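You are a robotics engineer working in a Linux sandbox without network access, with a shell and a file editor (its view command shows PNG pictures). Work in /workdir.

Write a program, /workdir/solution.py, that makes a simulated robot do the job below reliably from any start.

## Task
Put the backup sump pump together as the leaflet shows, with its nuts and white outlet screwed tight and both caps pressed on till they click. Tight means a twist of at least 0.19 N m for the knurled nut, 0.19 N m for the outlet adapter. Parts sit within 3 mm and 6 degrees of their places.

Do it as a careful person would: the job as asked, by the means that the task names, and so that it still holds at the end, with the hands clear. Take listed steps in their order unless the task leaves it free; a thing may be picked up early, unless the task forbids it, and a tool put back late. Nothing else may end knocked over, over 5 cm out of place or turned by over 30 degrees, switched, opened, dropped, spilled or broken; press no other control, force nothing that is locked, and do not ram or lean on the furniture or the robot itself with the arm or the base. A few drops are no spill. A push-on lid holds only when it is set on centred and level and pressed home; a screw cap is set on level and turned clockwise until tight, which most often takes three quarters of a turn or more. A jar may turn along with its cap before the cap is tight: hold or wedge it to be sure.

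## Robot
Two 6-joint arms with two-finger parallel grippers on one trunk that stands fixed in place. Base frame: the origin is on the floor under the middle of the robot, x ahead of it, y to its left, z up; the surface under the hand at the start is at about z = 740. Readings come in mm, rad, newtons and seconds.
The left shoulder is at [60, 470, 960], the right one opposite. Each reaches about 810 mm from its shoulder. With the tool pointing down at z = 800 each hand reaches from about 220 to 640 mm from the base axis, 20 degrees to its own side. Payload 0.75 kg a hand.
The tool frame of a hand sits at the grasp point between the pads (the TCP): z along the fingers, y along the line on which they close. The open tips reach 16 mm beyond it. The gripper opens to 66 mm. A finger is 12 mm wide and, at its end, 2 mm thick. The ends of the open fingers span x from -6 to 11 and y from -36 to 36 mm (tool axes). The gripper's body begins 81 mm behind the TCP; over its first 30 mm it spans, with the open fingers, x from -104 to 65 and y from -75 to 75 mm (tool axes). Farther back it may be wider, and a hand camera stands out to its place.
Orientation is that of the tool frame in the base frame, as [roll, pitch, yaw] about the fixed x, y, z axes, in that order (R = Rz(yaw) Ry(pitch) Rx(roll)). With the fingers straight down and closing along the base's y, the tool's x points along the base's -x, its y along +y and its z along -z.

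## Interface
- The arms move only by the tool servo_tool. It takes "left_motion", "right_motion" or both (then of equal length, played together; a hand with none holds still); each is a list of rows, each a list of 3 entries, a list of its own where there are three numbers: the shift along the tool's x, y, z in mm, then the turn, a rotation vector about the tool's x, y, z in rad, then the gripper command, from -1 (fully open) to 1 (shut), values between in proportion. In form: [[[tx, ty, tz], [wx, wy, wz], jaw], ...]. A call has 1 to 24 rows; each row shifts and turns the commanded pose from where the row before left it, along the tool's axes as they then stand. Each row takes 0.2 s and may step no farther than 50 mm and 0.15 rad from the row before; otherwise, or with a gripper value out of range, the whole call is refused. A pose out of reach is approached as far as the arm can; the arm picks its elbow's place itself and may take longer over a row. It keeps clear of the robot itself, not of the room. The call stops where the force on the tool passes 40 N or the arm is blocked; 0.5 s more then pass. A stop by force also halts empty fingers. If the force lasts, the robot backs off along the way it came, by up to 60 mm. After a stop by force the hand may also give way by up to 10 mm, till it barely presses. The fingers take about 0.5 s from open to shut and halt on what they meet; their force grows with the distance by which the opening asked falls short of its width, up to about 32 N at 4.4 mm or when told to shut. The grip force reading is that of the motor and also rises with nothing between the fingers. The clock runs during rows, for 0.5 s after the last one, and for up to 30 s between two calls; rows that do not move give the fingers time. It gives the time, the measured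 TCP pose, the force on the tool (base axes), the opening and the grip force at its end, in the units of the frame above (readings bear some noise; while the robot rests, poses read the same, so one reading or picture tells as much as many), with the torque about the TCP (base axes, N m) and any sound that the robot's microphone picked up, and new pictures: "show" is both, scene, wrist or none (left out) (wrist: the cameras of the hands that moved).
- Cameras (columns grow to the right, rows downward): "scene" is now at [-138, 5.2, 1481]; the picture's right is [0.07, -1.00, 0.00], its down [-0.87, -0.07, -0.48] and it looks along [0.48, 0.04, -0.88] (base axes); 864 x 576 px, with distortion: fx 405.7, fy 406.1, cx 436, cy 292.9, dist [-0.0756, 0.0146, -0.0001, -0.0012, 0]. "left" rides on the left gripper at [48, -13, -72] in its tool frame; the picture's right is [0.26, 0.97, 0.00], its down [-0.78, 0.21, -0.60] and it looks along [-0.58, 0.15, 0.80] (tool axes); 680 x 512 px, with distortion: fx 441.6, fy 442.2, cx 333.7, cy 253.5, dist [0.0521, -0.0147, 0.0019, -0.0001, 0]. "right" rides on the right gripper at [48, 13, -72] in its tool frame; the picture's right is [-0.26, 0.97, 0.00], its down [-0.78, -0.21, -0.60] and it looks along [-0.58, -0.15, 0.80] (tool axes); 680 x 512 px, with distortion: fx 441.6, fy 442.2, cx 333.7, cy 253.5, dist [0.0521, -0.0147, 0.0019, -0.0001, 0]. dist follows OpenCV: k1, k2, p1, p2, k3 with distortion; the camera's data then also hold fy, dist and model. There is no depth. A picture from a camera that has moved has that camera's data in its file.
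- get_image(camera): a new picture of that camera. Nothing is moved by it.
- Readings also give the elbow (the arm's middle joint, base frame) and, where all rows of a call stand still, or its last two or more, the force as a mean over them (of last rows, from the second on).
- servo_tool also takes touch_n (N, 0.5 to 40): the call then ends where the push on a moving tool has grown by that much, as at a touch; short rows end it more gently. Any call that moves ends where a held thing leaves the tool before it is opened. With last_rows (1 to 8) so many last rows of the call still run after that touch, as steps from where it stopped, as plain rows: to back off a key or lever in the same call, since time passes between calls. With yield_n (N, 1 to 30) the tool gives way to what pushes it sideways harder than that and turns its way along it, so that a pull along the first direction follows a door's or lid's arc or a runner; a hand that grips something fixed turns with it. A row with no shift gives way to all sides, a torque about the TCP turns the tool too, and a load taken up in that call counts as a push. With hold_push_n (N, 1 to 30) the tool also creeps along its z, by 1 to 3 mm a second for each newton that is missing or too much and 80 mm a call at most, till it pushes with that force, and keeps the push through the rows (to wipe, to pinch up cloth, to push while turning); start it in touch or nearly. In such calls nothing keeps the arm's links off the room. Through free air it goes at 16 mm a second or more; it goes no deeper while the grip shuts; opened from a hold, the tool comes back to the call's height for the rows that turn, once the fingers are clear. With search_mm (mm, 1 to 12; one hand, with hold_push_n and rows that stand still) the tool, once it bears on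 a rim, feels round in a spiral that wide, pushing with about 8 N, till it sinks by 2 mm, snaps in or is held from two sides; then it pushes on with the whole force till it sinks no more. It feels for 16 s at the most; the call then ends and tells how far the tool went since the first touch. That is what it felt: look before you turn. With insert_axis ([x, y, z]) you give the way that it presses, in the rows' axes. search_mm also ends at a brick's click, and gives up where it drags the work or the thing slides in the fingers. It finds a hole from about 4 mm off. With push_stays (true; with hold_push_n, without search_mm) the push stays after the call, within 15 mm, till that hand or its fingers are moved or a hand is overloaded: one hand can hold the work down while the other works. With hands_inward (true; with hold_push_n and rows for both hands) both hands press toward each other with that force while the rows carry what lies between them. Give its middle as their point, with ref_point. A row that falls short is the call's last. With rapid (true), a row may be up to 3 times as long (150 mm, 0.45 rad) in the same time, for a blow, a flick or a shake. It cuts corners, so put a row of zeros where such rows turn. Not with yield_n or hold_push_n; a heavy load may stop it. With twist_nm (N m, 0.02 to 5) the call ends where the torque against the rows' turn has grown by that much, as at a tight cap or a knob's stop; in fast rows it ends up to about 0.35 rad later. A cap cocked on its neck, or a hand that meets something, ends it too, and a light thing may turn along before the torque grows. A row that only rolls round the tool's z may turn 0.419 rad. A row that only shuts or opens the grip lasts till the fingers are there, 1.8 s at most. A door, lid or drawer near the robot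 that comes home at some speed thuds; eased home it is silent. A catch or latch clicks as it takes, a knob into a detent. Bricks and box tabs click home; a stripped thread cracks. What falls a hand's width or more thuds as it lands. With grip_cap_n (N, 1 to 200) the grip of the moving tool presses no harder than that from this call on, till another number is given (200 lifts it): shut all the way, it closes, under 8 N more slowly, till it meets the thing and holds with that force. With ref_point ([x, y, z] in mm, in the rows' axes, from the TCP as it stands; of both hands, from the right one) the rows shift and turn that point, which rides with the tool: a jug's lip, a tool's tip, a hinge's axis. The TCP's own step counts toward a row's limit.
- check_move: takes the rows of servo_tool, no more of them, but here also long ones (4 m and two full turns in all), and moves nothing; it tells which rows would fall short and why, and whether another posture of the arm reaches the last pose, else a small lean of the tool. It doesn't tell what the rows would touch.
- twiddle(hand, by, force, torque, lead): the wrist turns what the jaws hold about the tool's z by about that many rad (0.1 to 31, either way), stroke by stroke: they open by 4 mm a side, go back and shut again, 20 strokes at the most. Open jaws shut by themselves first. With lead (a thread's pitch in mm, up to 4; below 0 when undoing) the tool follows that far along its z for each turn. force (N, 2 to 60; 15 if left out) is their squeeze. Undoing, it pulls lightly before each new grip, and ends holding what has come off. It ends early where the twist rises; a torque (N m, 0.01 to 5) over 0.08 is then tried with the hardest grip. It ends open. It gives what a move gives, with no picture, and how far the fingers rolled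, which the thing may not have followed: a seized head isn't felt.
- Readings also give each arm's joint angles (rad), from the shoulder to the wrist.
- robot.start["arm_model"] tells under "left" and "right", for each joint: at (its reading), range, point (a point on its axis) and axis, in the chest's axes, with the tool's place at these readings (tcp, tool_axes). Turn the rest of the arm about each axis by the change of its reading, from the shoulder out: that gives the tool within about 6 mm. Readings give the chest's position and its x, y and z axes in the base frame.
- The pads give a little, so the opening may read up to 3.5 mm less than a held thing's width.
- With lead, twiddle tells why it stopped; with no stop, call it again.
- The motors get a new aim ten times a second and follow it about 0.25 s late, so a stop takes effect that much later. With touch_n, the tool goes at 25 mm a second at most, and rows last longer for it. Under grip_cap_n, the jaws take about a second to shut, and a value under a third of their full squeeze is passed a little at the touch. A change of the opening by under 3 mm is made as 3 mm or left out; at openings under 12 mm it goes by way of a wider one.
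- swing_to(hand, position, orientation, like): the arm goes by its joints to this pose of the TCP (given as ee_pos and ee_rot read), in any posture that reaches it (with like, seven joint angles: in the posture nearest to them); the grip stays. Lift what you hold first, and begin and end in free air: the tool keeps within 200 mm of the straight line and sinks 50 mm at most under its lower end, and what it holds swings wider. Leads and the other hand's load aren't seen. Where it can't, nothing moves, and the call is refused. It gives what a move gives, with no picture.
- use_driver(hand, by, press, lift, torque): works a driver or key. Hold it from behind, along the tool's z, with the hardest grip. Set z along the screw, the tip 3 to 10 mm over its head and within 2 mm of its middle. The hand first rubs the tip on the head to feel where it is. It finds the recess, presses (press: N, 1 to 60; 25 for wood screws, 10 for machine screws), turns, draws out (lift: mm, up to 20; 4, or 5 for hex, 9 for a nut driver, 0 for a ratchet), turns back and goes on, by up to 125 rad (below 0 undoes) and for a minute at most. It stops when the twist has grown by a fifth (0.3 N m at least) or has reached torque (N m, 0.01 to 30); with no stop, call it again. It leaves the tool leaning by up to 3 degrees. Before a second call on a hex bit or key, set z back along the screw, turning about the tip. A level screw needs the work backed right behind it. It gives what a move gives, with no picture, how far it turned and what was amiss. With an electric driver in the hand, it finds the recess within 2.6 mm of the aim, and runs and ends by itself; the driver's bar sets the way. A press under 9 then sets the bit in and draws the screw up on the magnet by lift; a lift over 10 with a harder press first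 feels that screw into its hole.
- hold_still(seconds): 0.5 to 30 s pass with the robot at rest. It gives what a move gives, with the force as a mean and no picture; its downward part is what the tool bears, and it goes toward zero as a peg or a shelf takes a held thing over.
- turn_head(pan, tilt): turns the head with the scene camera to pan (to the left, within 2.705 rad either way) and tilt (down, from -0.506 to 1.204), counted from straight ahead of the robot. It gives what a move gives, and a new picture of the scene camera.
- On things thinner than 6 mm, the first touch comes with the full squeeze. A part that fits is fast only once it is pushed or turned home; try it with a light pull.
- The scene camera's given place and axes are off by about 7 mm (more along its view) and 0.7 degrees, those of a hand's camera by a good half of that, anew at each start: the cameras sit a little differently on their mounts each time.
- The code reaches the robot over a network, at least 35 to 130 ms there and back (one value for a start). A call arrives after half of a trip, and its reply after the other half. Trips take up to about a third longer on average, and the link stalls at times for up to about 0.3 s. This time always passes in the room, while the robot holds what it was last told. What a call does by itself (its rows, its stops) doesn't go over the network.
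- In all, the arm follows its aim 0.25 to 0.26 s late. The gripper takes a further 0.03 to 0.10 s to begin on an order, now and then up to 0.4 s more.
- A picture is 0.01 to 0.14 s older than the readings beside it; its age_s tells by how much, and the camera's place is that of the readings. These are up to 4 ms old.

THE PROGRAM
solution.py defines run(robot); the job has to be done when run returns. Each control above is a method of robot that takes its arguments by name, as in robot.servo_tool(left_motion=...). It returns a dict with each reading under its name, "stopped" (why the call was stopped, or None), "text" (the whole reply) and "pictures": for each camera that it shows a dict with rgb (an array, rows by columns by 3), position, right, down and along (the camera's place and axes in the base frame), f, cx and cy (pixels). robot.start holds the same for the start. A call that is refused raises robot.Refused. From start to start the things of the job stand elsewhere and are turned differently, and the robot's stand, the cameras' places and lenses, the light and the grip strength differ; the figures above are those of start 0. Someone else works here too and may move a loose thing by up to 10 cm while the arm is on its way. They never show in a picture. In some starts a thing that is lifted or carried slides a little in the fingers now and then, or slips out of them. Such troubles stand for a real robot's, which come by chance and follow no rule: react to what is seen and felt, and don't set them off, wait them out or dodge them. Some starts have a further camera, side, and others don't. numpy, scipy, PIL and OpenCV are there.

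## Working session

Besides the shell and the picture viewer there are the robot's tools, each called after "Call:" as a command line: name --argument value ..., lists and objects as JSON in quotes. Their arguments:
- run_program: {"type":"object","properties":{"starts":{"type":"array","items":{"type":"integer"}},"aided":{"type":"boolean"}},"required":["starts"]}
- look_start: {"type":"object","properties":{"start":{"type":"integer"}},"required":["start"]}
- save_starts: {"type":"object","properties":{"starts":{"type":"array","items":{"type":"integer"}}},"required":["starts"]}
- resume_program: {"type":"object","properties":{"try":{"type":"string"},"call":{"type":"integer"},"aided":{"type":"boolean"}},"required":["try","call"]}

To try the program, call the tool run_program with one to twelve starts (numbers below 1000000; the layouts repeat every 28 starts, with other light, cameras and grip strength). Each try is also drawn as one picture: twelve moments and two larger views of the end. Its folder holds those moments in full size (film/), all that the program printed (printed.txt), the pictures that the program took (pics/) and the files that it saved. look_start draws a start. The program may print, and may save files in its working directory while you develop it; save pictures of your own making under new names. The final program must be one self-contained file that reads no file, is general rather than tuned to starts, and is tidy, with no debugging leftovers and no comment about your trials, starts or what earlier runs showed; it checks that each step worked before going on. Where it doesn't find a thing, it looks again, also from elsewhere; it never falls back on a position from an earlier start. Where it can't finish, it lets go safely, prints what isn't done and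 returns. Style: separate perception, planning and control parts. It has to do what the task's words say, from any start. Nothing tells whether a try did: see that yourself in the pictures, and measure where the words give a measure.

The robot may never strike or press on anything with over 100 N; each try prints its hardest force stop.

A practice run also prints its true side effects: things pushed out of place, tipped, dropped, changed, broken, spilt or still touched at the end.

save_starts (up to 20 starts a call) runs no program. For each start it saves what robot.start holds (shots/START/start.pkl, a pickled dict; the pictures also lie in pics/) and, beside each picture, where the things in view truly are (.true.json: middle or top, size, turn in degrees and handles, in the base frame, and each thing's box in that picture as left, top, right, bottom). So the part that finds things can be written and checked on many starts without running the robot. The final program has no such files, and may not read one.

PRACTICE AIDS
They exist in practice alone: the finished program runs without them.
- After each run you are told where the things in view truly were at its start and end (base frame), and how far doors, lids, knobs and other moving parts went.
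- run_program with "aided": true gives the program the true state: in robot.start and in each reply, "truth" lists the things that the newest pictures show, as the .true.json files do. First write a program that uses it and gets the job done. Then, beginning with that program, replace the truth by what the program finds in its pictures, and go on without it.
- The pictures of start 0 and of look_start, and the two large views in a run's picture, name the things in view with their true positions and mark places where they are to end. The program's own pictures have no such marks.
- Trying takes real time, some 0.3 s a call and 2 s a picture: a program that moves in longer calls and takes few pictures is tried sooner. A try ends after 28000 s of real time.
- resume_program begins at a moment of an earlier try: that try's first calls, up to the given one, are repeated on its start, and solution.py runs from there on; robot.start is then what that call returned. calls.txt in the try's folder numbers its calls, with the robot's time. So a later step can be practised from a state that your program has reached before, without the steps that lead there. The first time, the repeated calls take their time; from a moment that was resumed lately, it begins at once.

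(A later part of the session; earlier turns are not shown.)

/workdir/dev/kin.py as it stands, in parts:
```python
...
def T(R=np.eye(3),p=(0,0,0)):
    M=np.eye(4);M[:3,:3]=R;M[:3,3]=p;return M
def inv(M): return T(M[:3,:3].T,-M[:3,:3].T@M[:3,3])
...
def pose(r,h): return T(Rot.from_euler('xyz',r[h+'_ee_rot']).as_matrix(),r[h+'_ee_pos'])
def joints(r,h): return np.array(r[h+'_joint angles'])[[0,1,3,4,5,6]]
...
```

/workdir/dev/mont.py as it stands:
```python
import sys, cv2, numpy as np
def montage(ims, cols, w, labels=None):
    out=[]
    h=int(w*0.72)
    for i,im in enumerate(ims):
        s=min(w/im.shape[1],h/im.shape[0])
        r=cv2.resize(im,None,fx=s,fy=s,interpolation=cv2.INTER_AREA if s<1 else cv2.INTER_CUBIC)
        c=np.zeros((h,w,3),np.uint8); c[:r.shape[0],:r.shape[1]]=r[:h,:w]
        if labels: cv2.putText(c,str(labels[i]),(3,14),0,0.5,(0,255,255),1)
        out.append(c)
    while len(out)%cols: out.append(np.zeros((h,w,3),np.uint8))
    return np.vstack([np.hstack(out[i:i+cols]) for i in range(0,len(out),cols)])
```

```bash
cd /workdir; head -n 12 runs/007_start0/printed.txt | cut -c1-200; python3 -c "
import sys; sys.path.insert(0,'dev')
from kin import *
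from mont import *
import pickle
np.set_printoptions(precision=2,suppress=True,linewidth=200)
L=pickle.load(open('runs/007_start0/log.pkl','rb'))
ims=[];lab=[]
for i,e in enumerate(L[1:]):
    for h,p in e['r'].get('pictures',{}).items():
        M=pose(e['r'],h)
        C=T(np.array([p['right'],p['down'],p['along']]).T,p['position'])
        print(len(ims),i+1,h,e['tag'][:10],M[:3,3].round(),(M[:3,3]-e['cmd'][h][:3,3]).round(),joints(e['r'],h),(inv(M)@C)[:3,3])
        ims.append(p['rgb'][::-1,::-1,::-1]);lab.append(len(lab))
for j in range(0,len(ims),20): cv2.imwrite(f'view/c{j//20}.png',montage(ims[j:j+20],5,400,lab[j:j+20]))
"
```

```text
!!  None ["left hand out of reach, approached as far as the arm can: row 14 (row 14: the arm would meet the robot's body; short by 7.0 mm and 0.052 rad)"]
!! knurled nut None ["left hand out of reach, approached as far as the arm can: row 1 (row 1: the arm would meet the robot's body; short by 4.0 mm and 0.105 rad)"]
!!  None ["left hand out of reach, approached as far as the arm can: row 18 (row 18: the arm would meet the robot's body; short by 3.0 mm and 0.07 rad)"]
!!  None ["left hand out of reach, approached as far as the arm can: row 14 (row 14: the arm would meet the robot's body; short by 4.0 mm and 0.017 rad)"]
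!! knurled nut None ["left hand out of reach, approached as far as the arm can: row 1 (row 1: the arm would meet the robot's body; short by 41.0 mm and 0.0 rad)"]
!!  None ['left hand out of reach, approached as far as the arm can: row 3 (row 3: joint 5 at its end (1 is at the shoulder); short by 32.0 mm and 0.0 rad)']
!!  None ["left hand out of reach, approached as far as the arm can: row 2 (row 2: the arm would meet the robot's body; short by 8.0 mm and 0.087 rad)"]
!! pump housing None ["left hand out of reach, approached as far as the arm can: row 1 (row 1: the arm would meet the robot's body; short by 21.0 mm and 0.0 rad)"]
!!  None ["left hand out of reach, approached as far as the arm can: row 1 (row 1: the arm would meet the robot's body; short by 16.0 mm and 0.0 rad)"]
!!  None ["left hand out of reach, approached as far as the arm can: row 11 (row 11: the arm would meet the robot's body; short by 8.0 mm and 0.105 rad)"]
!! pump housing None ["left hand out of reach, approached as far as the arm can: row 1 (row 1: the arm would meet the robot's body; short by 34.0 mm and 0.0 rad)"]
!!  None ["left hand out of reach, approached as far as the arm can: row 5 (row 5: the arm would meet the robot's body; short by 12.0 mm and 0.122 rad)"]
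0 4 left terminal c [629. 468. 801.] [ 1. -4.  4.] [-0.    0.96  0.88  0.02  1.3   0.02] [ 46.75 -12.79 -72.42]
1 7 left terminal c [585. 464. 792.] [-0. -3.  1.] [ 0.01  0.59  1.72 -0.01  0.37  0.05] [ 46.83 -12.6  -71.93]
2 10 left terminal c [665. 441. 797.] [ 1. -1. -1.] [0.04 1.15 0.53 0.01 1.41 1.36] [ 47.8  -13.91 -72.59]
3 13 left impeller [360. 441. 825.] [ 0. -1.  3.] [0.09 0.14 2.27 0.02 0.72 0.02] [ 46.96 -12.39 -72.88]
4 16 left impeller [267. 430. 822.] [ 4. -5.  1.] [ 0.31 -0.25  2.97 -2.4   0.18  2.64] [ 46.79 -12.85 -71.9 ]
5 19 left impeller [421. 396. 827.] [ 2. -4.  4.] [0.17 0.46 1.76 0.05 1.2  1.4 ] [ 47.58 -13.87 -72.81]
6 22 left seal ring [364. 307. 805.] [ 2. -3.  5.] [0.48 0.3  2.12 0.02 0.72 0.02] [ 47.2  -12.18 -72.61]
7 25 left seal ring [301. 328. 803.] [ 2. -4.  5.] [ 0.57  0.05  2.73 -2.79  0.17  2.91] [ 47.39 -11.83 -72.08]
8 28 left seal ring [397. 256. 803.] [ 1. -3.  5.] [0.55 0.59 1.63 0.04 1.21 1.37] [ 47.41 -13.53 -73.04]
9 31 left pump motor [498. 242. 850.] [-1. -4.  6.] [0.48 0.6  1.4  0.01 1.14 0.03] [ 47.   -11.96 -72.44]
10 34 left pump motor [426. 269. 847.] [ 0. -1.  5.] [ 0.51  0.21  2.16 -0.07  0.31  0.13] [ 47.14 -12.13 -72.12]
11 37 left pump motor [537. 180. 845.] [-1. -1.  2.] [0.54 1.03 0.61 0.02 1.65 1.4 ] [ 47.72 -13.47 -72.61]
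12 40 left knurled nu [345. 210. 801.] [ 3. -3.  5.] [0.74 0.4  1.96 0.01 0.77 0.03] [ 47.22 -12.12 -72.6 ]
13 43 left knurled nu [ 24. 304. 885.] [-95. -53. 126.] [ 2.58 -0.29  2.72 -0.73  1.14 -0.33] [ 49.25 -13.37 -72.17]
14 46 left knurled nu [ 38. 193. 874.] [-325.   38.   80.] [ 1.76  0.61  1.68 -0.15  1.89  1.73] [ 46.98 -12.13 -71.73]
15 49 left pump housi [-51. 113. 858.] [-395.   47.  -36.] [ 1.98  0.63  1.46 -0.2   1.66  0.34] [ 48.56 -11.46 -72.14]
16 52 left pump housi [-62.  94. 863.] [-404.  134.  -31.] [ 1.98  0.68  1.35 -0.2   1.71  0.52] [ 48.59 -11.77 -72.11]
17 55 left pump housi [-14.   8. 859.] [-463.  -90.  -21.] [ 1.85  0.93  0.87 -0.29  1.9  -1.02] [ 49.67 -12.68 -71.79]
18 58 left pump housi [-39.  45. 851.] [-366.  -42.   -1.] [ 1.93  0.76  1.22 -0.28  1.66 -0.37] [ 49.35 -11.91 -72.1 ]
19 61 left pump housi [-52.  31. 850.] [-417.  -20.   -4.] [ 1.94  0.83  1.09 -0.28  1.73 -0.38] [ 49.18 -12.03 -71.82]
20 64 left pump housi [-62.  16. 850.] [-487.   82.  -32.] [ 1.95  0.91  0.93 -0.28  1.81 -0.38] [ 49.39 -11.97 -72.25]
21 69 right riser pipe [ 430. -452.  853.] [3. 0. 5.] [0.04 0.25 1.98 0.01 0.91 0.03] [ 47.09  13.02 -72.23]
22 72 right riser pipe [ 349. -442.  852.] [3. 2. 3.] [ 0.13 -0.14  2.62 -0.22  0.22  0.33] [ 47.44  13.48 -71.36]
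23 75 right riser pipe [ 478. -508.  853.] [2. 3. 4.] [-0.08  0.56  1.49 -0.02  1.38 -1.39] [ 47.76  11.91 -72.39]
24 78 right check popp [ 500. -429.  814.] [1. 2. 7.] [0.09 0.52 1.69 0.01 0.93 0.01] [ 47.01  13.35 -72.3 ]
25 81 right check popp [ 399. -422.  812.] [4. 2. 5.] [ 0.17  0.15  2.57 -2.85  0.2   2.96] [ 47.42  12.8  -71.34]
26 84 right check popp [ 538. -472.  817.] [1. 2. 6.] [ 0.    0.81  1.15 -0.01  1.47 -1.36] [ 47.5   11.74 -72.76]
27 87 right outlet ada [ 469. -359.  821.] [2. 2. 6.] [0.26 0.45 1.77 0.01 0.91 0.02] [ 47.05  12.88 -72.05]
28 90 right outlet ada [ 355. -369.  820.] [4. 4. 4.] [ 0.38  0.05  2.67 -2.78  0.21  2.91] [ 46.9   12.54 -71.53]
29 93 right outlet ada [ 516. -394.  819.] [2. 3. 4.] [ 0.17  0.75  1.26 -0.01  1.42 -1.37] [ 48.11  11.55 -72.6 ]
30 96 right float stop [ 402. -357.  802.] [2. 1. 5.] [0.31 0.34 2.06 0.01 0.73 0.01] [ 46.97  12.53 -72.27]
31 99 right float stop [ 349. -365.  798.] [6. 3. 6.] [ 0.38  0.13  2.63 -2.84  0.14  2.93] [ 47.06  12.62 -71.6 ]
32 102 right float stop [ 450. -388.  806.] [3. 3. 5.] [ 0.21  0.58  1.63 -0.02  1.22 -1.37] [ 47.97  11.38 -72.81]
33 105 right float rod [ 515. -318.  912.] [ 2. -0.  4.] [0.32 0.48 1.39 0.01 1.27 0.03] [ 47.07  12.7  -72.36]
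34 108 right float rod [ 404. -335.  912.] [3. 1. 4.] [ 0.4  -0.07  2.25 -0.08  0.52  0.17] [ 47.21  12.67 -72.09]
35 111 right float rod [ 591. -379.  905.] [-0.  2. -4.] [ 0.17  0.96  0.56 -0.02  1.83 -1.42] [ 47.88  11.4  -72.51]
36 114 right float [ 379. -274.  828.] [2. 2. 7.] [0.55 0.31 1.99 0.01 0.83 0.03] [ 46.99  12.48 -71.9 ]
37 117 right float [ 274. -319.  824.] [6. 2. 5.] [ 0.7  -0.09  2.84 -2.69  0.25  2.86] [ 47.54  12.4  -71.49]
38 120 right float [ 438. -295.  830.] [1. 4. 8.] [ 0.44  0.59  1.53 -0.02  1.31 -1.37] [ 48.43  11.27 -72.6 ]
39 123 right knurled nu [ 397. -211.  803.] [4. 4. 6.] [0.66 0.49 1.78 0.   0.86 0.02] [ 46.99  12.19 -72.21]
40 126 right knurled nu [ 331. -247.  796.] [3. 3. 5.] [ 0.71  0.22  2.51 -2.85  0.16  2.92] [ 47.26  12.33 -71.8 ]
41 129 right knurled nu [ 449. -226.  805.] [1. 4. 5.] [ 0.57  0.76  1.29 -0.02  1.38 -1.36] [ 48.52  11.68 -72.56]
42 132 right impeller s [ 536. -205.  858.] [0. 3. 8.] [0.51 0.78 1.04 0.01 1.31 0.02] [ 47.12  12.31 -72.06]
43 135 right impeller s [ 465. -233.  856.] [1. 2. 7.] [ 0.54  0.32  1.95 -0.06  0.42  0.1 ] [ 47.5   12.36 -71.7 ]
44 138 right impeller s [ 598. -240.  900.] [ 4.  4. 51.] [ 0.4   1.14  0.2   0.    1.82 -1.38] [ 48.28  11.41 -72.49]
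45 141 right float bump [260. -60. 802.] [-1.  3.  6.] [ 1.12  0.58  1.63 -0.01  0.93  0.03] [ 47.21  11.62 -72.41]
46 144 right float bump [ 239. -135.  834.] [32.  6. 42.] [ 1.18  0.15  2.46 -2.25  0.24  2.33] [ 47.53  11.7  -71.77]
47 147 right float bump [350. -57. 854.] [33. -4. 55.] [ 1.    0.81  1.02 -0.11  1.53 -1.3 ] [ 49.03  11.55 -72.55]
48 150 right knurled nu [577. -76. 851.] [ 26. -19.  59.] [ 0.68  1.03  0.62 -0.09  1.18  0.06] [ 46.99  12.28 -72.12]
49 153 right knurled nu [555. -86. 874.] [ 29. -14.  83.] [ 0.69  0.7   1.23 -0.15  0.65  0.15] [ 47.35  12.27 -71.7 ]
50 156 right knurled nu [ 626. -108.  874.] [ 29. -22.  82.] [ 0.58  1.    0.62 -0.05  1.06 -1.34] [ 48.61  11.76 -71.58]
51 159 right pump housi [ 358. -105.  949.] [17. -6. 54.] [ 0.94  0.25  1.65 -0.14  0.97  0.19] [ 47.35  12.04 -71.91]
52 162 right pump housi [ 460. -145.  950.] [ 15. -11.  69.] [ 0.69  0.32  1.56 -0.04  0.86 -1.3 ] [ 48.53  11.62 -71.95]
53 165 right pump housi [366.   2. 953.] [23. -6. 59.] [ 1.06  0.5   1.27 -0.2   1.02  1.51] [ 47.36  13.35 -71.63]
54 168 right pump housi [ 344. -122.  908.] [21. -2. 56.] [ 0.96  0.13  2.08 -0.45  0.38  0.5 ] [ 47.35  12.21 -71.74]
55 171 right pump housi [387. -87. 913.] [22. -6. 61.] [ 0.91  0.34  1.66 -0.17  0.76  0.19] [ 47.2   12.18 -71.75]
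56 174 right pump housi [514. -79. 951.] [ 21. -17.  77.] [ 0.73  0.62  1.06 -0.06  1.06 -2.27] [ 49.28  12.33 -71.84]
```

View /workdir/view/c0.png

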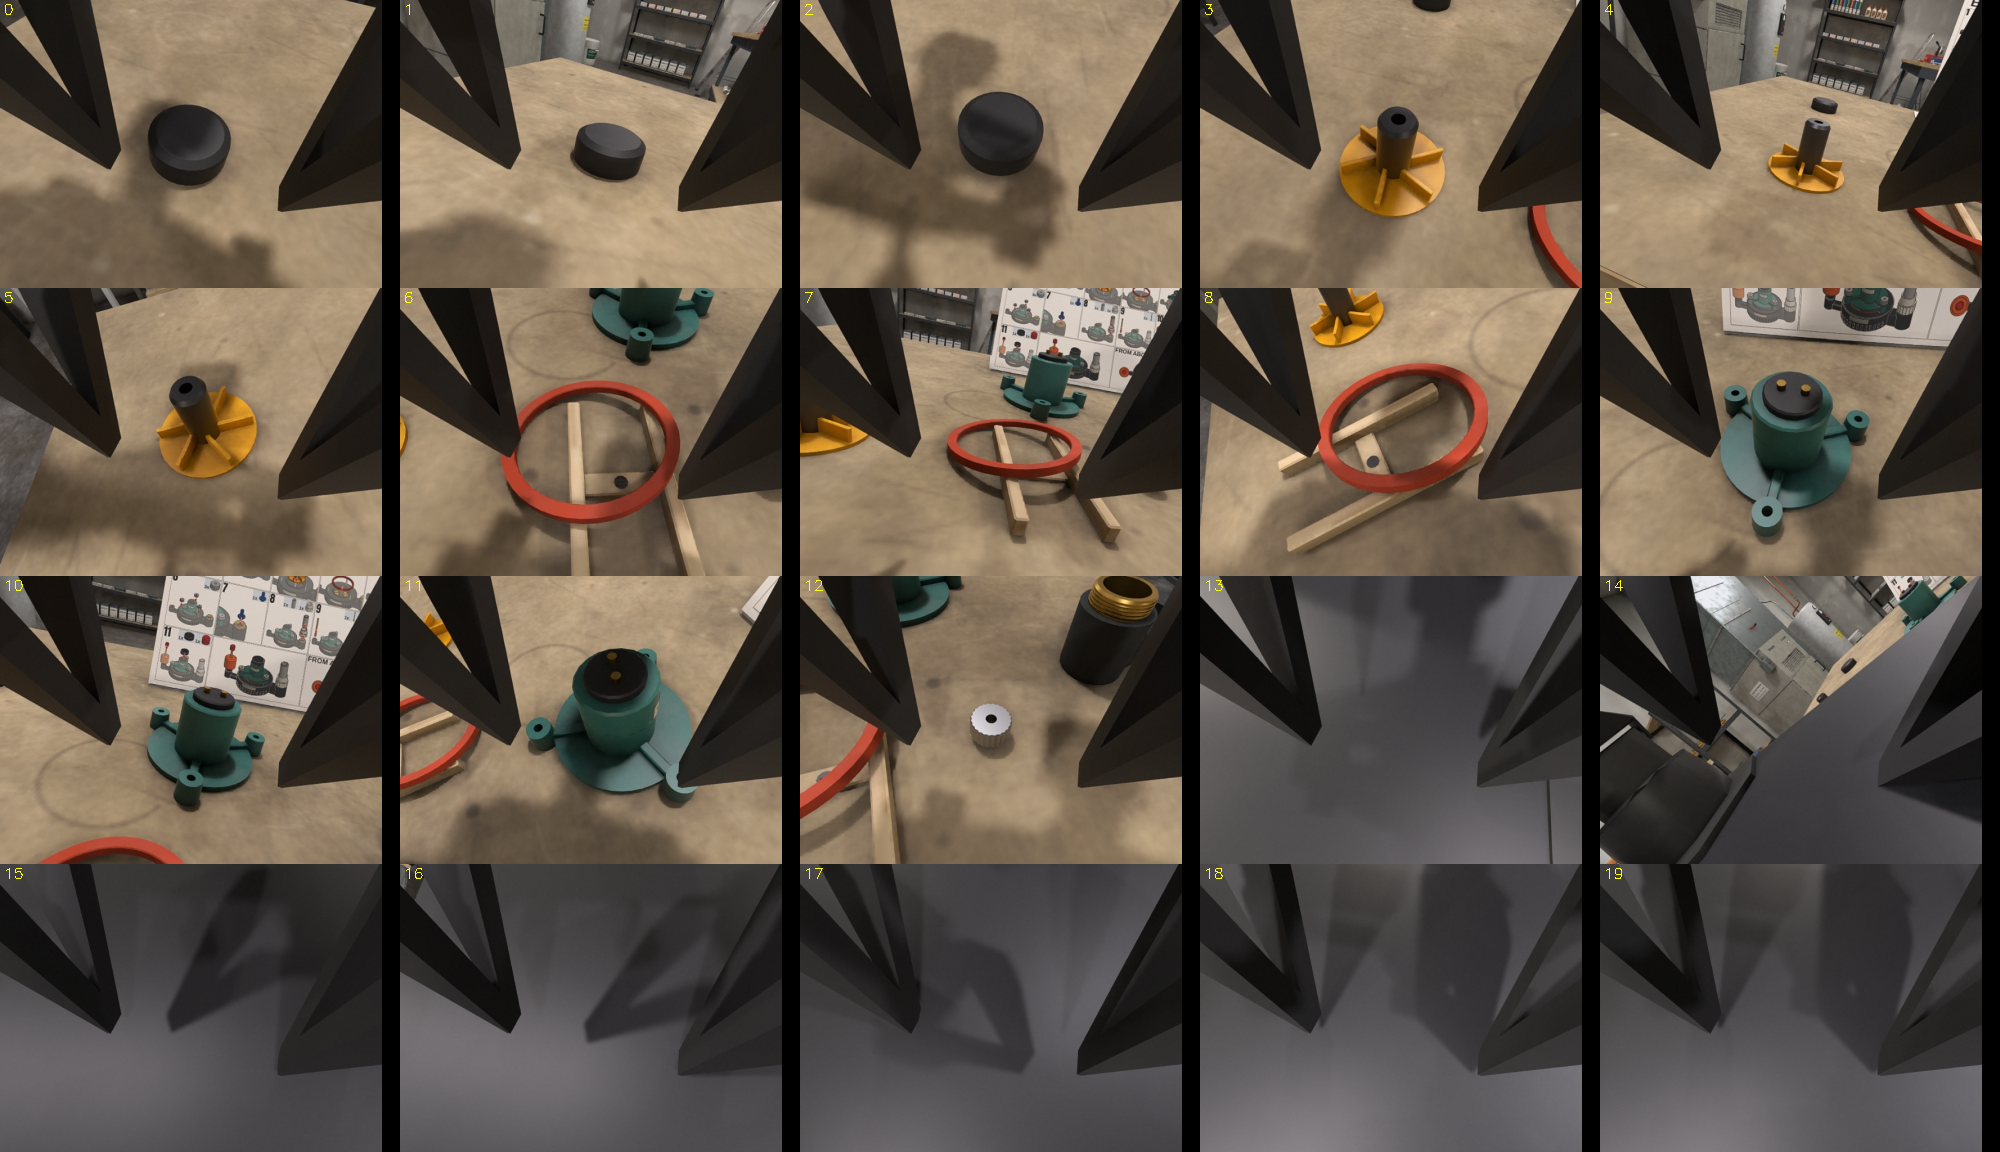

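View /workdir/view/c1.png

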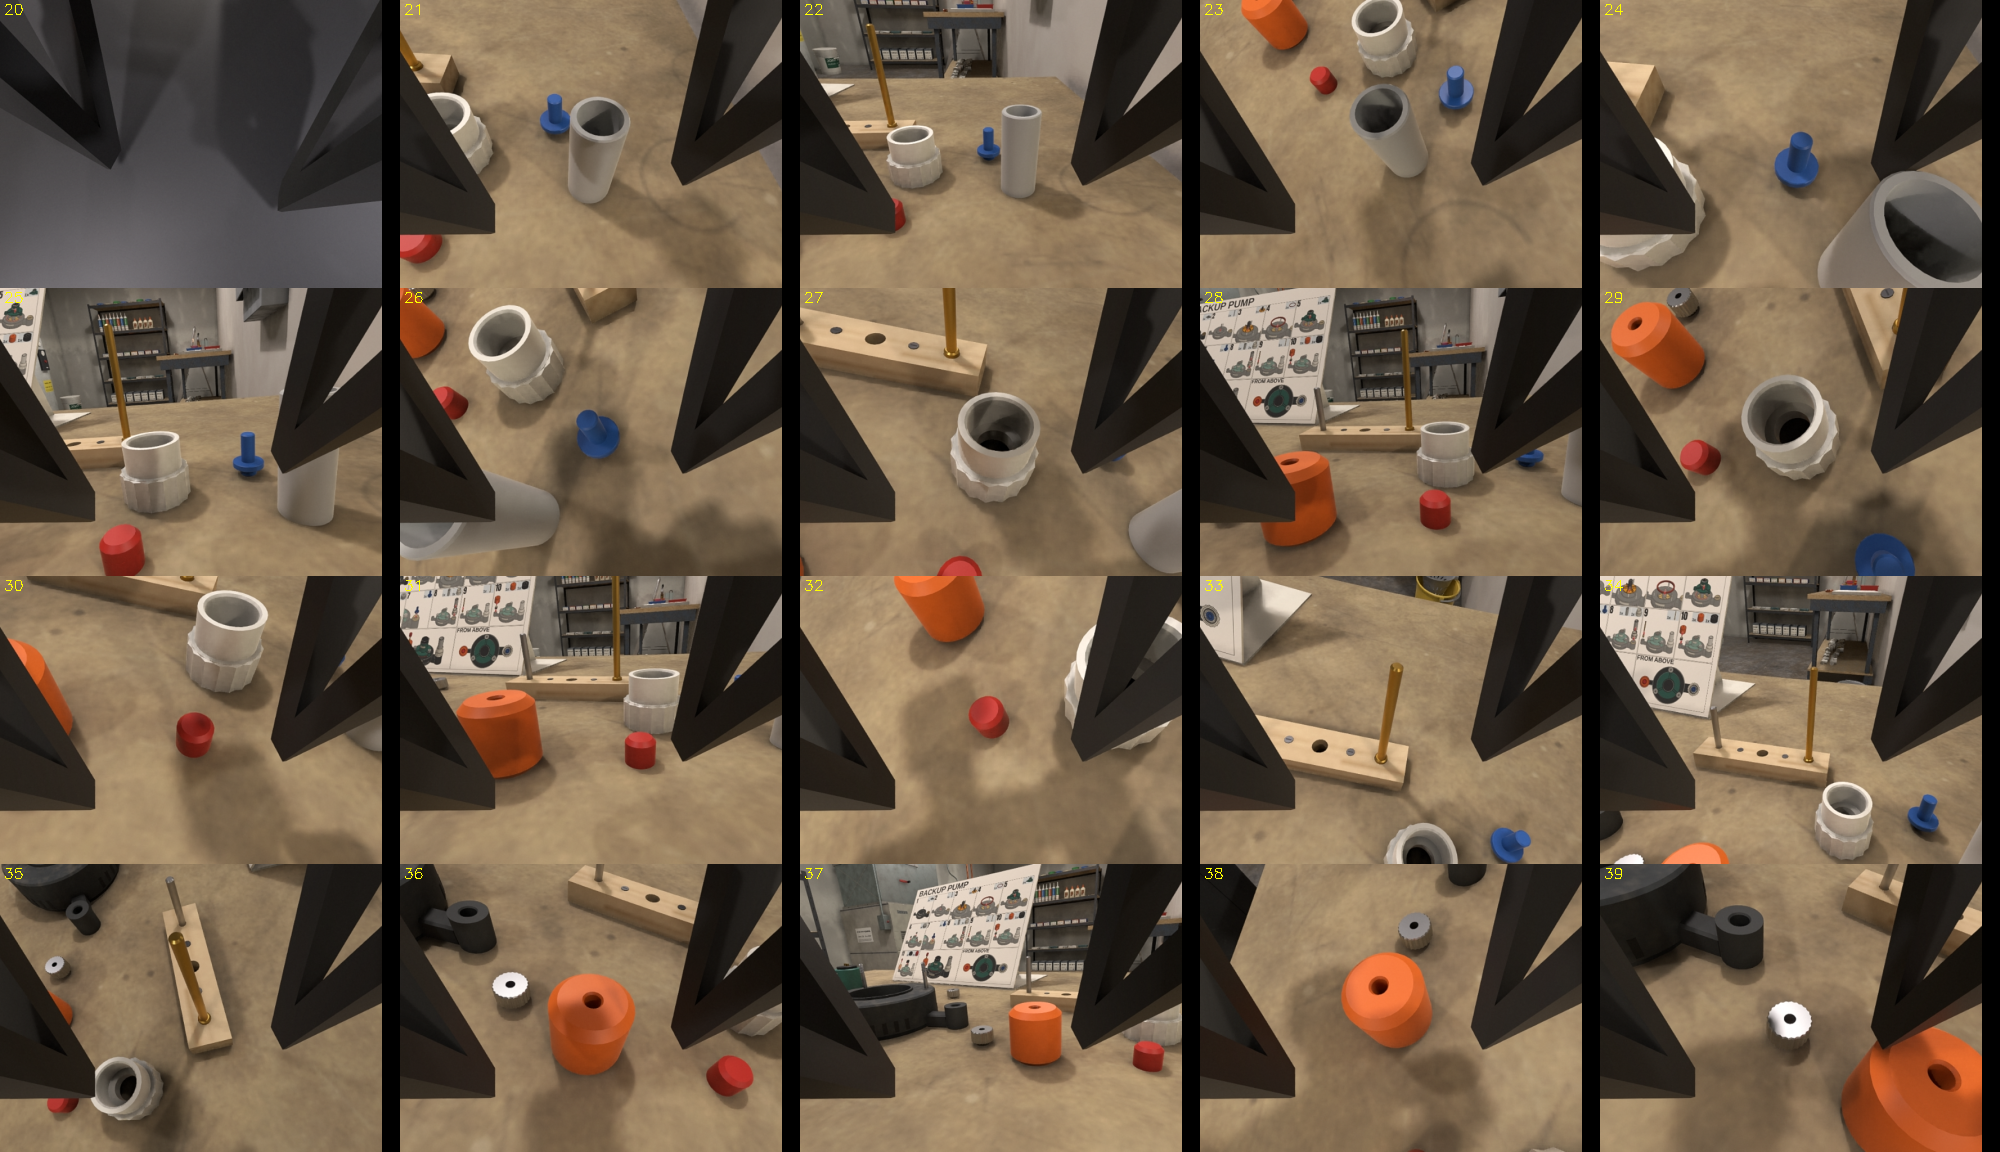

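View /workdir/view/c2.png

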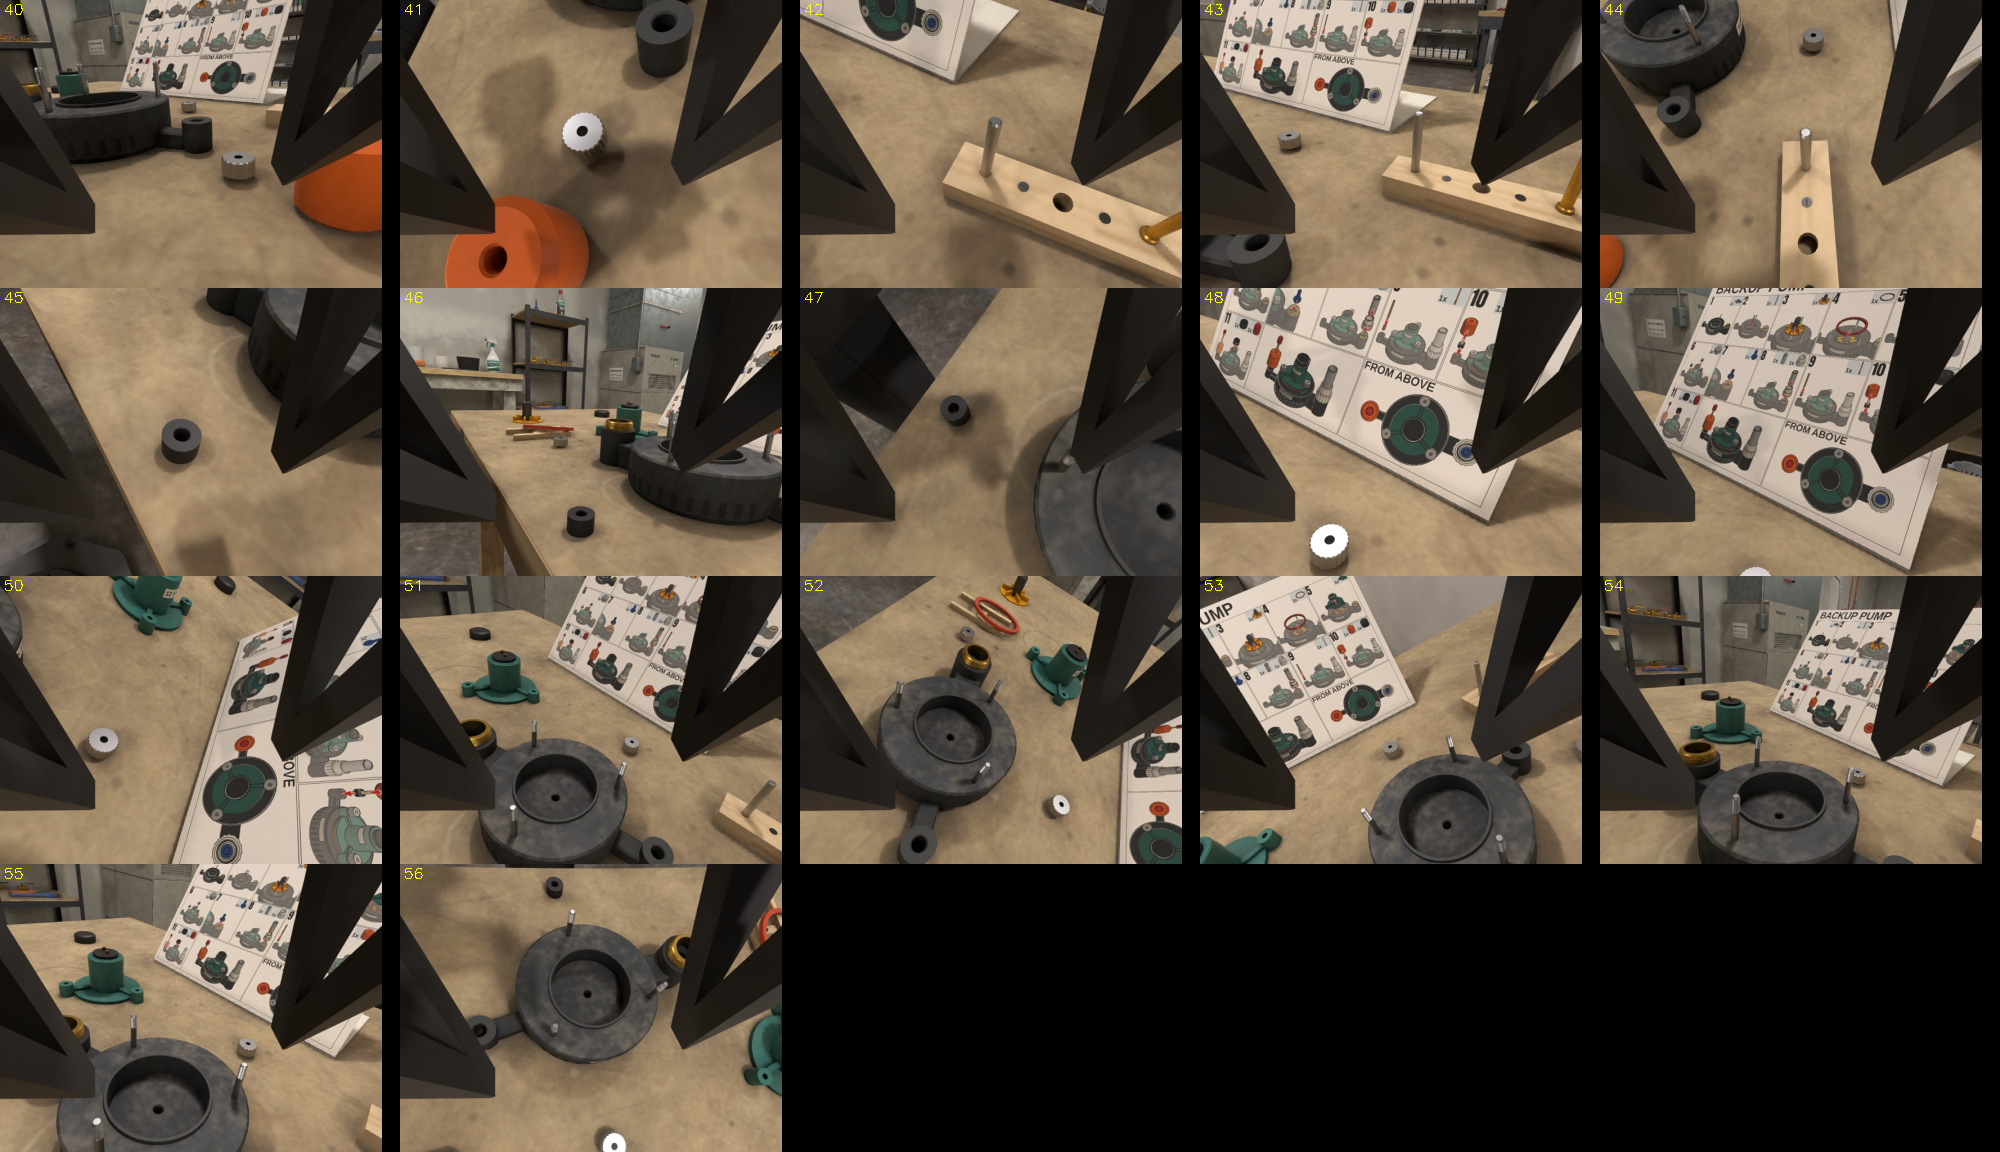

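```bash
cd /workdir; python3 -c "
import json,glob,collections
S=collections.defaultdict(collections.Counter);P=collections.defaultdict(list)
import numpy as np
for s in range(28):
    seen={}
    for f in glob.glob(f'shots/{s}/pics/*.true.json'):
        for t in json.load(open(f))['things']: seen[(t['name'],tuple(t['centre']))]=t
    for t in seen.values():
        S[t['name']][(tuple(t['size']),t['tilt'],t['foot_top_z'][0])]+=1;P[t['name']].append(t['centre'][:2])
    g={t['name']:t for t in seen.values()}
    H=g['pump housing'];c=np.array(H['centre'][:2])
    print(s,len(seen),H['centre'],H['yaw'],round(np.hypot(*(c-[60,470]))),round(np.hypot(*(c-[60,-470]))),'shaft',g['impeller shaft']['centre'][:2],g['impeller shaft']['yaw'],'ring',g['seal ring']['centre'],g['seal ring']['tilt'])
for k in S: print(k,dict(S[k]),np.min(P[k],0),np.max(P[k],0))
"
cat > dev/ld.py <<'E'
import sys,pickle,numpy as np,cv2
from kin import *
from mont import montage
np.set_printoptions(precision=2,suppress=True,linewidth=200)
def load(run):
    L=pickle.load(open(f'/workdir/runs/{run}/log.pkl','rb')); out=[]
    for e in L[1:]:
        for h,p in e['r'].get('pictures',{}).items():
            out.append(dict(h=h,p=p,rgb=p['rgb'],M=pose(e['r'],h),q=joints(e['r'],h),cmd=e['cmd'][h],tag=e['tag'],r=e['r'],C=T(np.array([p['right'],p['down'],p['along']]).T,p['position'])))
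    return L[0]['r'],out
def crop(v,x0,y0,x1,y1,s=2,gamma=1.0):
    im=v['rgb'][y0:y1,x0:x1,::-1]; im=(255*(im/255.)**gamma).astype(np.uint8)
    return cv2.resize(im,None,fx=s,fy=s,interpolation=cv2.INTER_CUBIC)
E
cd dev; python3 -c "
from ld import *
st,V=load('007_start0')
g=lambda i:(255*(V[i]['rgb'][::-1,::-1,::-1]/255.)**0.6).astype(np.uint8)
cv2.imwrite('../view/a.png',montage([g(i) for i in (52,55,56,48)],2,1000))"
```

```text
0 16 [444.0, -18.0, 782.0] 102.0 621 593 shaft [590.0, -195.0] -90.0 ring [402.0, 302.0, 752.0] 10
1 16 [476.0, 34.0, 782.0] -93.0 603 654 shaft [590.0, -95.0] -90.0 ring [381.0, 366.0, 755.0] 0
2 16 [524.0, 106.0, 782.0] -92.0 590 740 shaft [590.0, -95.0] -90.0 ring [369.0, 369.0, 755.0] 0
3 16 [414.0, 80.0, 782.0] -94.0 527 654 shaft [540.0, -95.0] -90.0 ring [328.0, 386.0, 755.0] 0
4 16 [546.0, 133.0, 782.0] -91.0 591 774 shaft [590.0, -95.0] -90.0 ring [379.0, 369.0, 755.0] 0
5 16 [516.0, 111.0, 782.0] -92.0 580 739 shaft [590.0, -95.0] -90.0 ring [371.0, 369.0, 755.0] 0
6 16 [512.0, 75.0, 782.0] 96.0 600 708 shaft [640.0, -95.0] -90.0 ring [393.0, 383.0, 750.0] 8
7 16 [526.0, 66.0, 782.0] -91.0 617 710 shaft [640.0, -145.0] -90.0 ring [396.0, 370.0, 749.0] 7
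8 16 [505.0, 114.0, 782.0] -90.0 570 734 shaft [590.0, -95.0] -90.0 ring [335.0, 368.0, 752.0] 9
9 16 [521.0, 147.0, 782.0] 80.0 563 770 shaft [590.0, -95.0] -90.0 ring [375.0, 385.0, 755.0] 0
10 16 [579.0, 50.0, 782.0] -85.0 668 735 shaft [640.0, -145.0] -90.0 ring [425.0, 335.0, 755.0] 0
11 16 [508.0, 142.0, 782.0] -108.0 555 758 shaft [590.0, -95.0] -90.0 ring [380.0, 367.0, 755.0] 0
12 16 [572.0, 15.0, 782.0] 92.0 685 705 shaft [590.0, -195.0] -90.0 ring [353.0, 216.0, 750.0] 7
13 16 [525.0, 15.0, 782.0] -63.0 651 672 shaft [590.0, -195.0] -90.0 ring [375.0, 285.0, 755.0] 0
14 16 [523.0, 22.0, 782.0] -89.0 644 676 shaft [590.0, -195.0] -90.0 ring [375.0, 285.0, 755.0] 0
15 16 [524.0, 87.0, 782.0] -89.0 602 725 shaft [640.0, -145.0] -90.0 ring [463.0, 337.0, 750.0] 8
16 16 [582.0, -51.0, 782.0] -99.0 738 669 shaft [640.0, -245.0] -90.0 ring [425.0, 235.0, 755.0] 0
17 16 [509.0, 43.0, 782.0] -94.0 620 682 shaft [640.0, -145.0] -90.0 ring [427.0, 303.0, 755.0] 13
18 16 [503.0, 89.0, 782.0] -87.0 584 713 shaft [590.0, -95.0] -90.0 ring [376.0, 385.0, 755.0] 0
19 16 [501.0, 81.0, 782.0] -95.0 588 706 shaft [590.0, -145.0] -90.0 ring [375.0, 335.0, 755.0] 0
20 16 [595.0, 56.0, 782.0] -94.0 676 750 shaft [640.0, -145.0] -90.0 ring [425.0, 335.0, 755.0] 0
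21 16 [603.0, 99.0, 782.0] -88.0 658 787 shaft [640.0, -145.0] -90.0 ring [455.0, 336.0, 750.0] 8
22 16 [629.0, 100.0, 782.0] -93.0 679 805 shaft [690.0, -95.0] -90.0 ring [475.0, 385.0, 755.0] 0
23 16 [518.0, 140.0, 782.0] -93.0 565 763 shaft [590.0, -95.0] -90.0 ring [381.0, 417.0, 755.0] 13
24 16 [455.0, 93.0, 782.0] 7.0 546 688 shaft [590.0, -195.0] -90.0 ring [403.0, 285.0, 750.0] 8
25 16 [484.0, 43.0, 782.0] -89.0 602 666 shaft [590.0, -195.0] -90.0 ring [375.0, 285.0, 755.0] 0
26 16 [582.0, 32.0, 782.0] -98.0 681 724 shaft [640.0, -195.0] -90.0 ring [387.0, 222.0, 749.0] 7
27 16 [485.0, 153.0, 782.0] -91.0 530 754 shaft [590.0, -45.0] -90.0 ring [375.0, 435.0, 755.0] 0
pump housing {((274.0, 152.0, 84.0), 0, 740.0): 28} [414. -51.] [629. 153.]
impeller shaft {((8.0, 8.0, 76.0), 0, 744.0): 28} [ 540. -245.] [690. -45.]
impeller {((76.0, 76.0, 52.0), 0, 740.0): 28} [332. 415.] [707. 623.]
seal ring {((106.0, 106.0, 6.0), 10, 736.0): 1, ((106.0, 106.0, 6.0), 0, 752.0): 17, ((106.0, 106.0, 6.0), 8, 740.0): 4, ((106.0, 106.0, 6.0), 7, 739.0): 1, ((106.0, 106.0, 6.0), 9, 736.0): 1, ((106.0, 106.0, 6.0), 7, 740.0): 1, ((106.0, 106.0, 6.0), 13, 740.0): 2, ((106.0, 106.0, 6.0), 7, 737.0): 1} [328. 216.] [475. 435.]
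pump motor {((133.0, 130.0, 73.0), 0, 740.0): 28} [487. 216.] [737. 460.]
check poppet {((27.0, 27.0, 38.0), 0, 740.0): 28} [ 297. -438.] [735.  47.]
riser pipe {((33.0, 33.0, 80.0), 0, 740.0): 28} [ 303. -465.] [709. -43.]
float rod {((12.0, 12.0, 135.0), 0, 744.0): 28} [ 540. -365.] [ 690. -165.]
float bumper {((22.0, 22.0, 14.0), 0, 740.0): 28} [ 288. -456.] [738. 228.]
float {((48.0, 48.0, 50.0), 0, 740.0): 28} [ 311. -417.] [744.  16.]
knurled nut {((25.0, 25.0, 17.0), 0, 740.0): 84} [ 291. -274.] [659. 401.]
terminal cap {((50.0, 50.0, 20.0), 0, 740.0): 28} [330. 315.] [781. 599.]
outlet adapter {((52.0, 52.0, 47.0), 0, 740.0): 28} [ 314. -498.] [729. 122.]
float stop {((21.0, 21.0, 19.0), 0, 740.0): 28} [ 238. -356.] [653.  86.]
```

View /workdir/view/a.png

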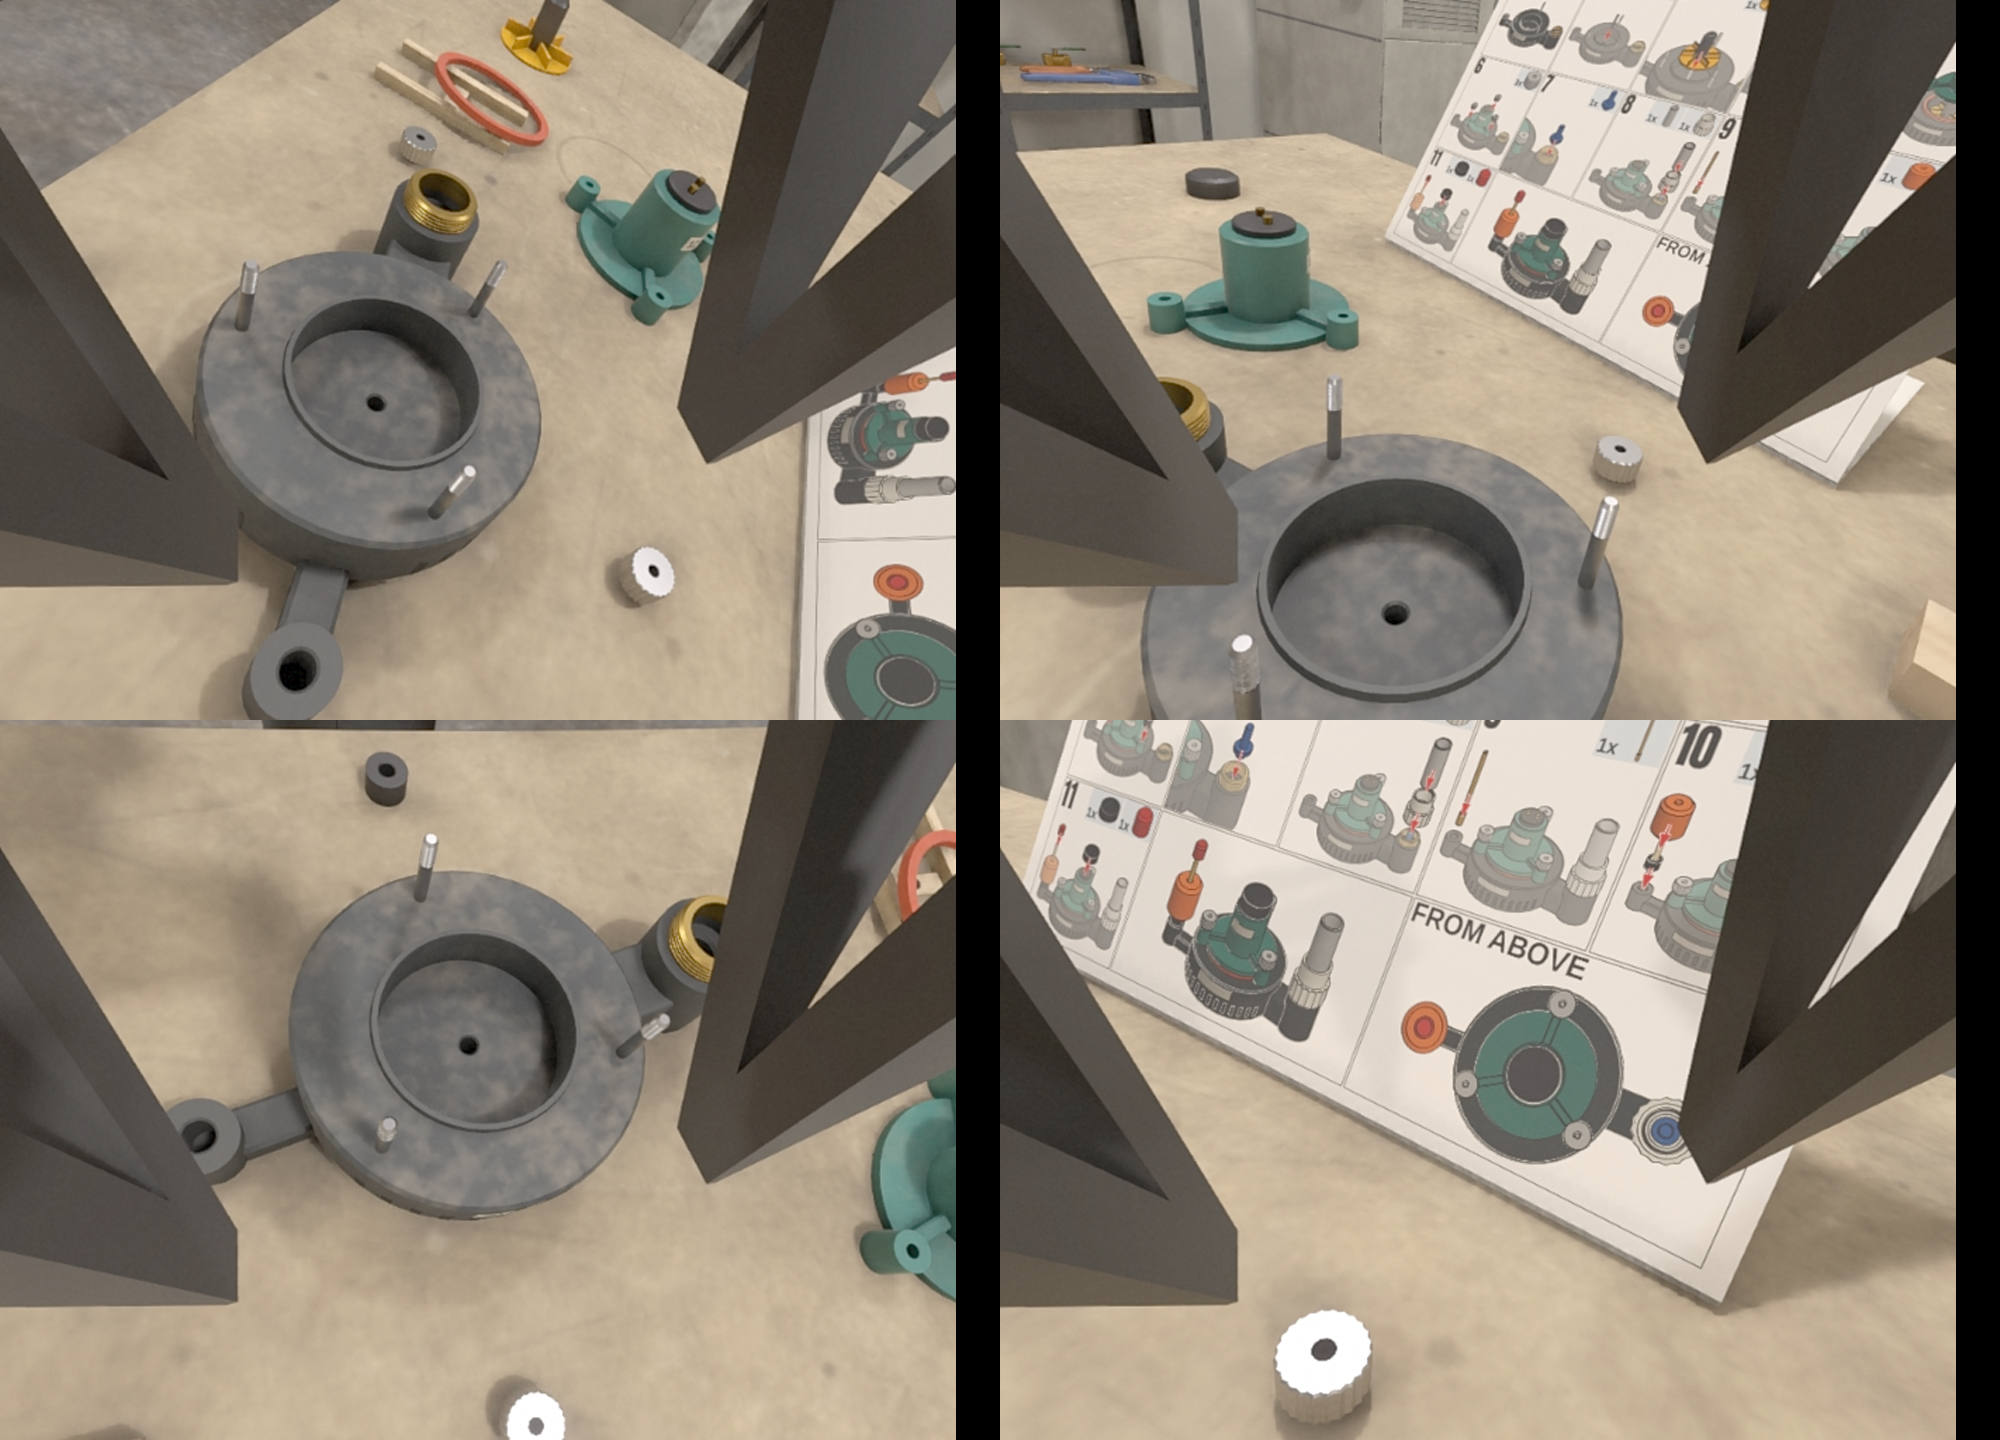

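```bash
cd /workdir/dev; python3 -c "
from ld import *
ims=[];L=[]
for s in range(1,25):
    d=pickle.load(open(f'../shots/{s}/start.pkl','rb'))
    h='right' if s%3 else 'left'
    ims.append(d['pictures'][h]['rgb'][::-1,::-1,::-1]);L.append(s)
cv2.imwrite('../view/a.png',montage(ims,6,333,L))"
```

```text
(no output)
```

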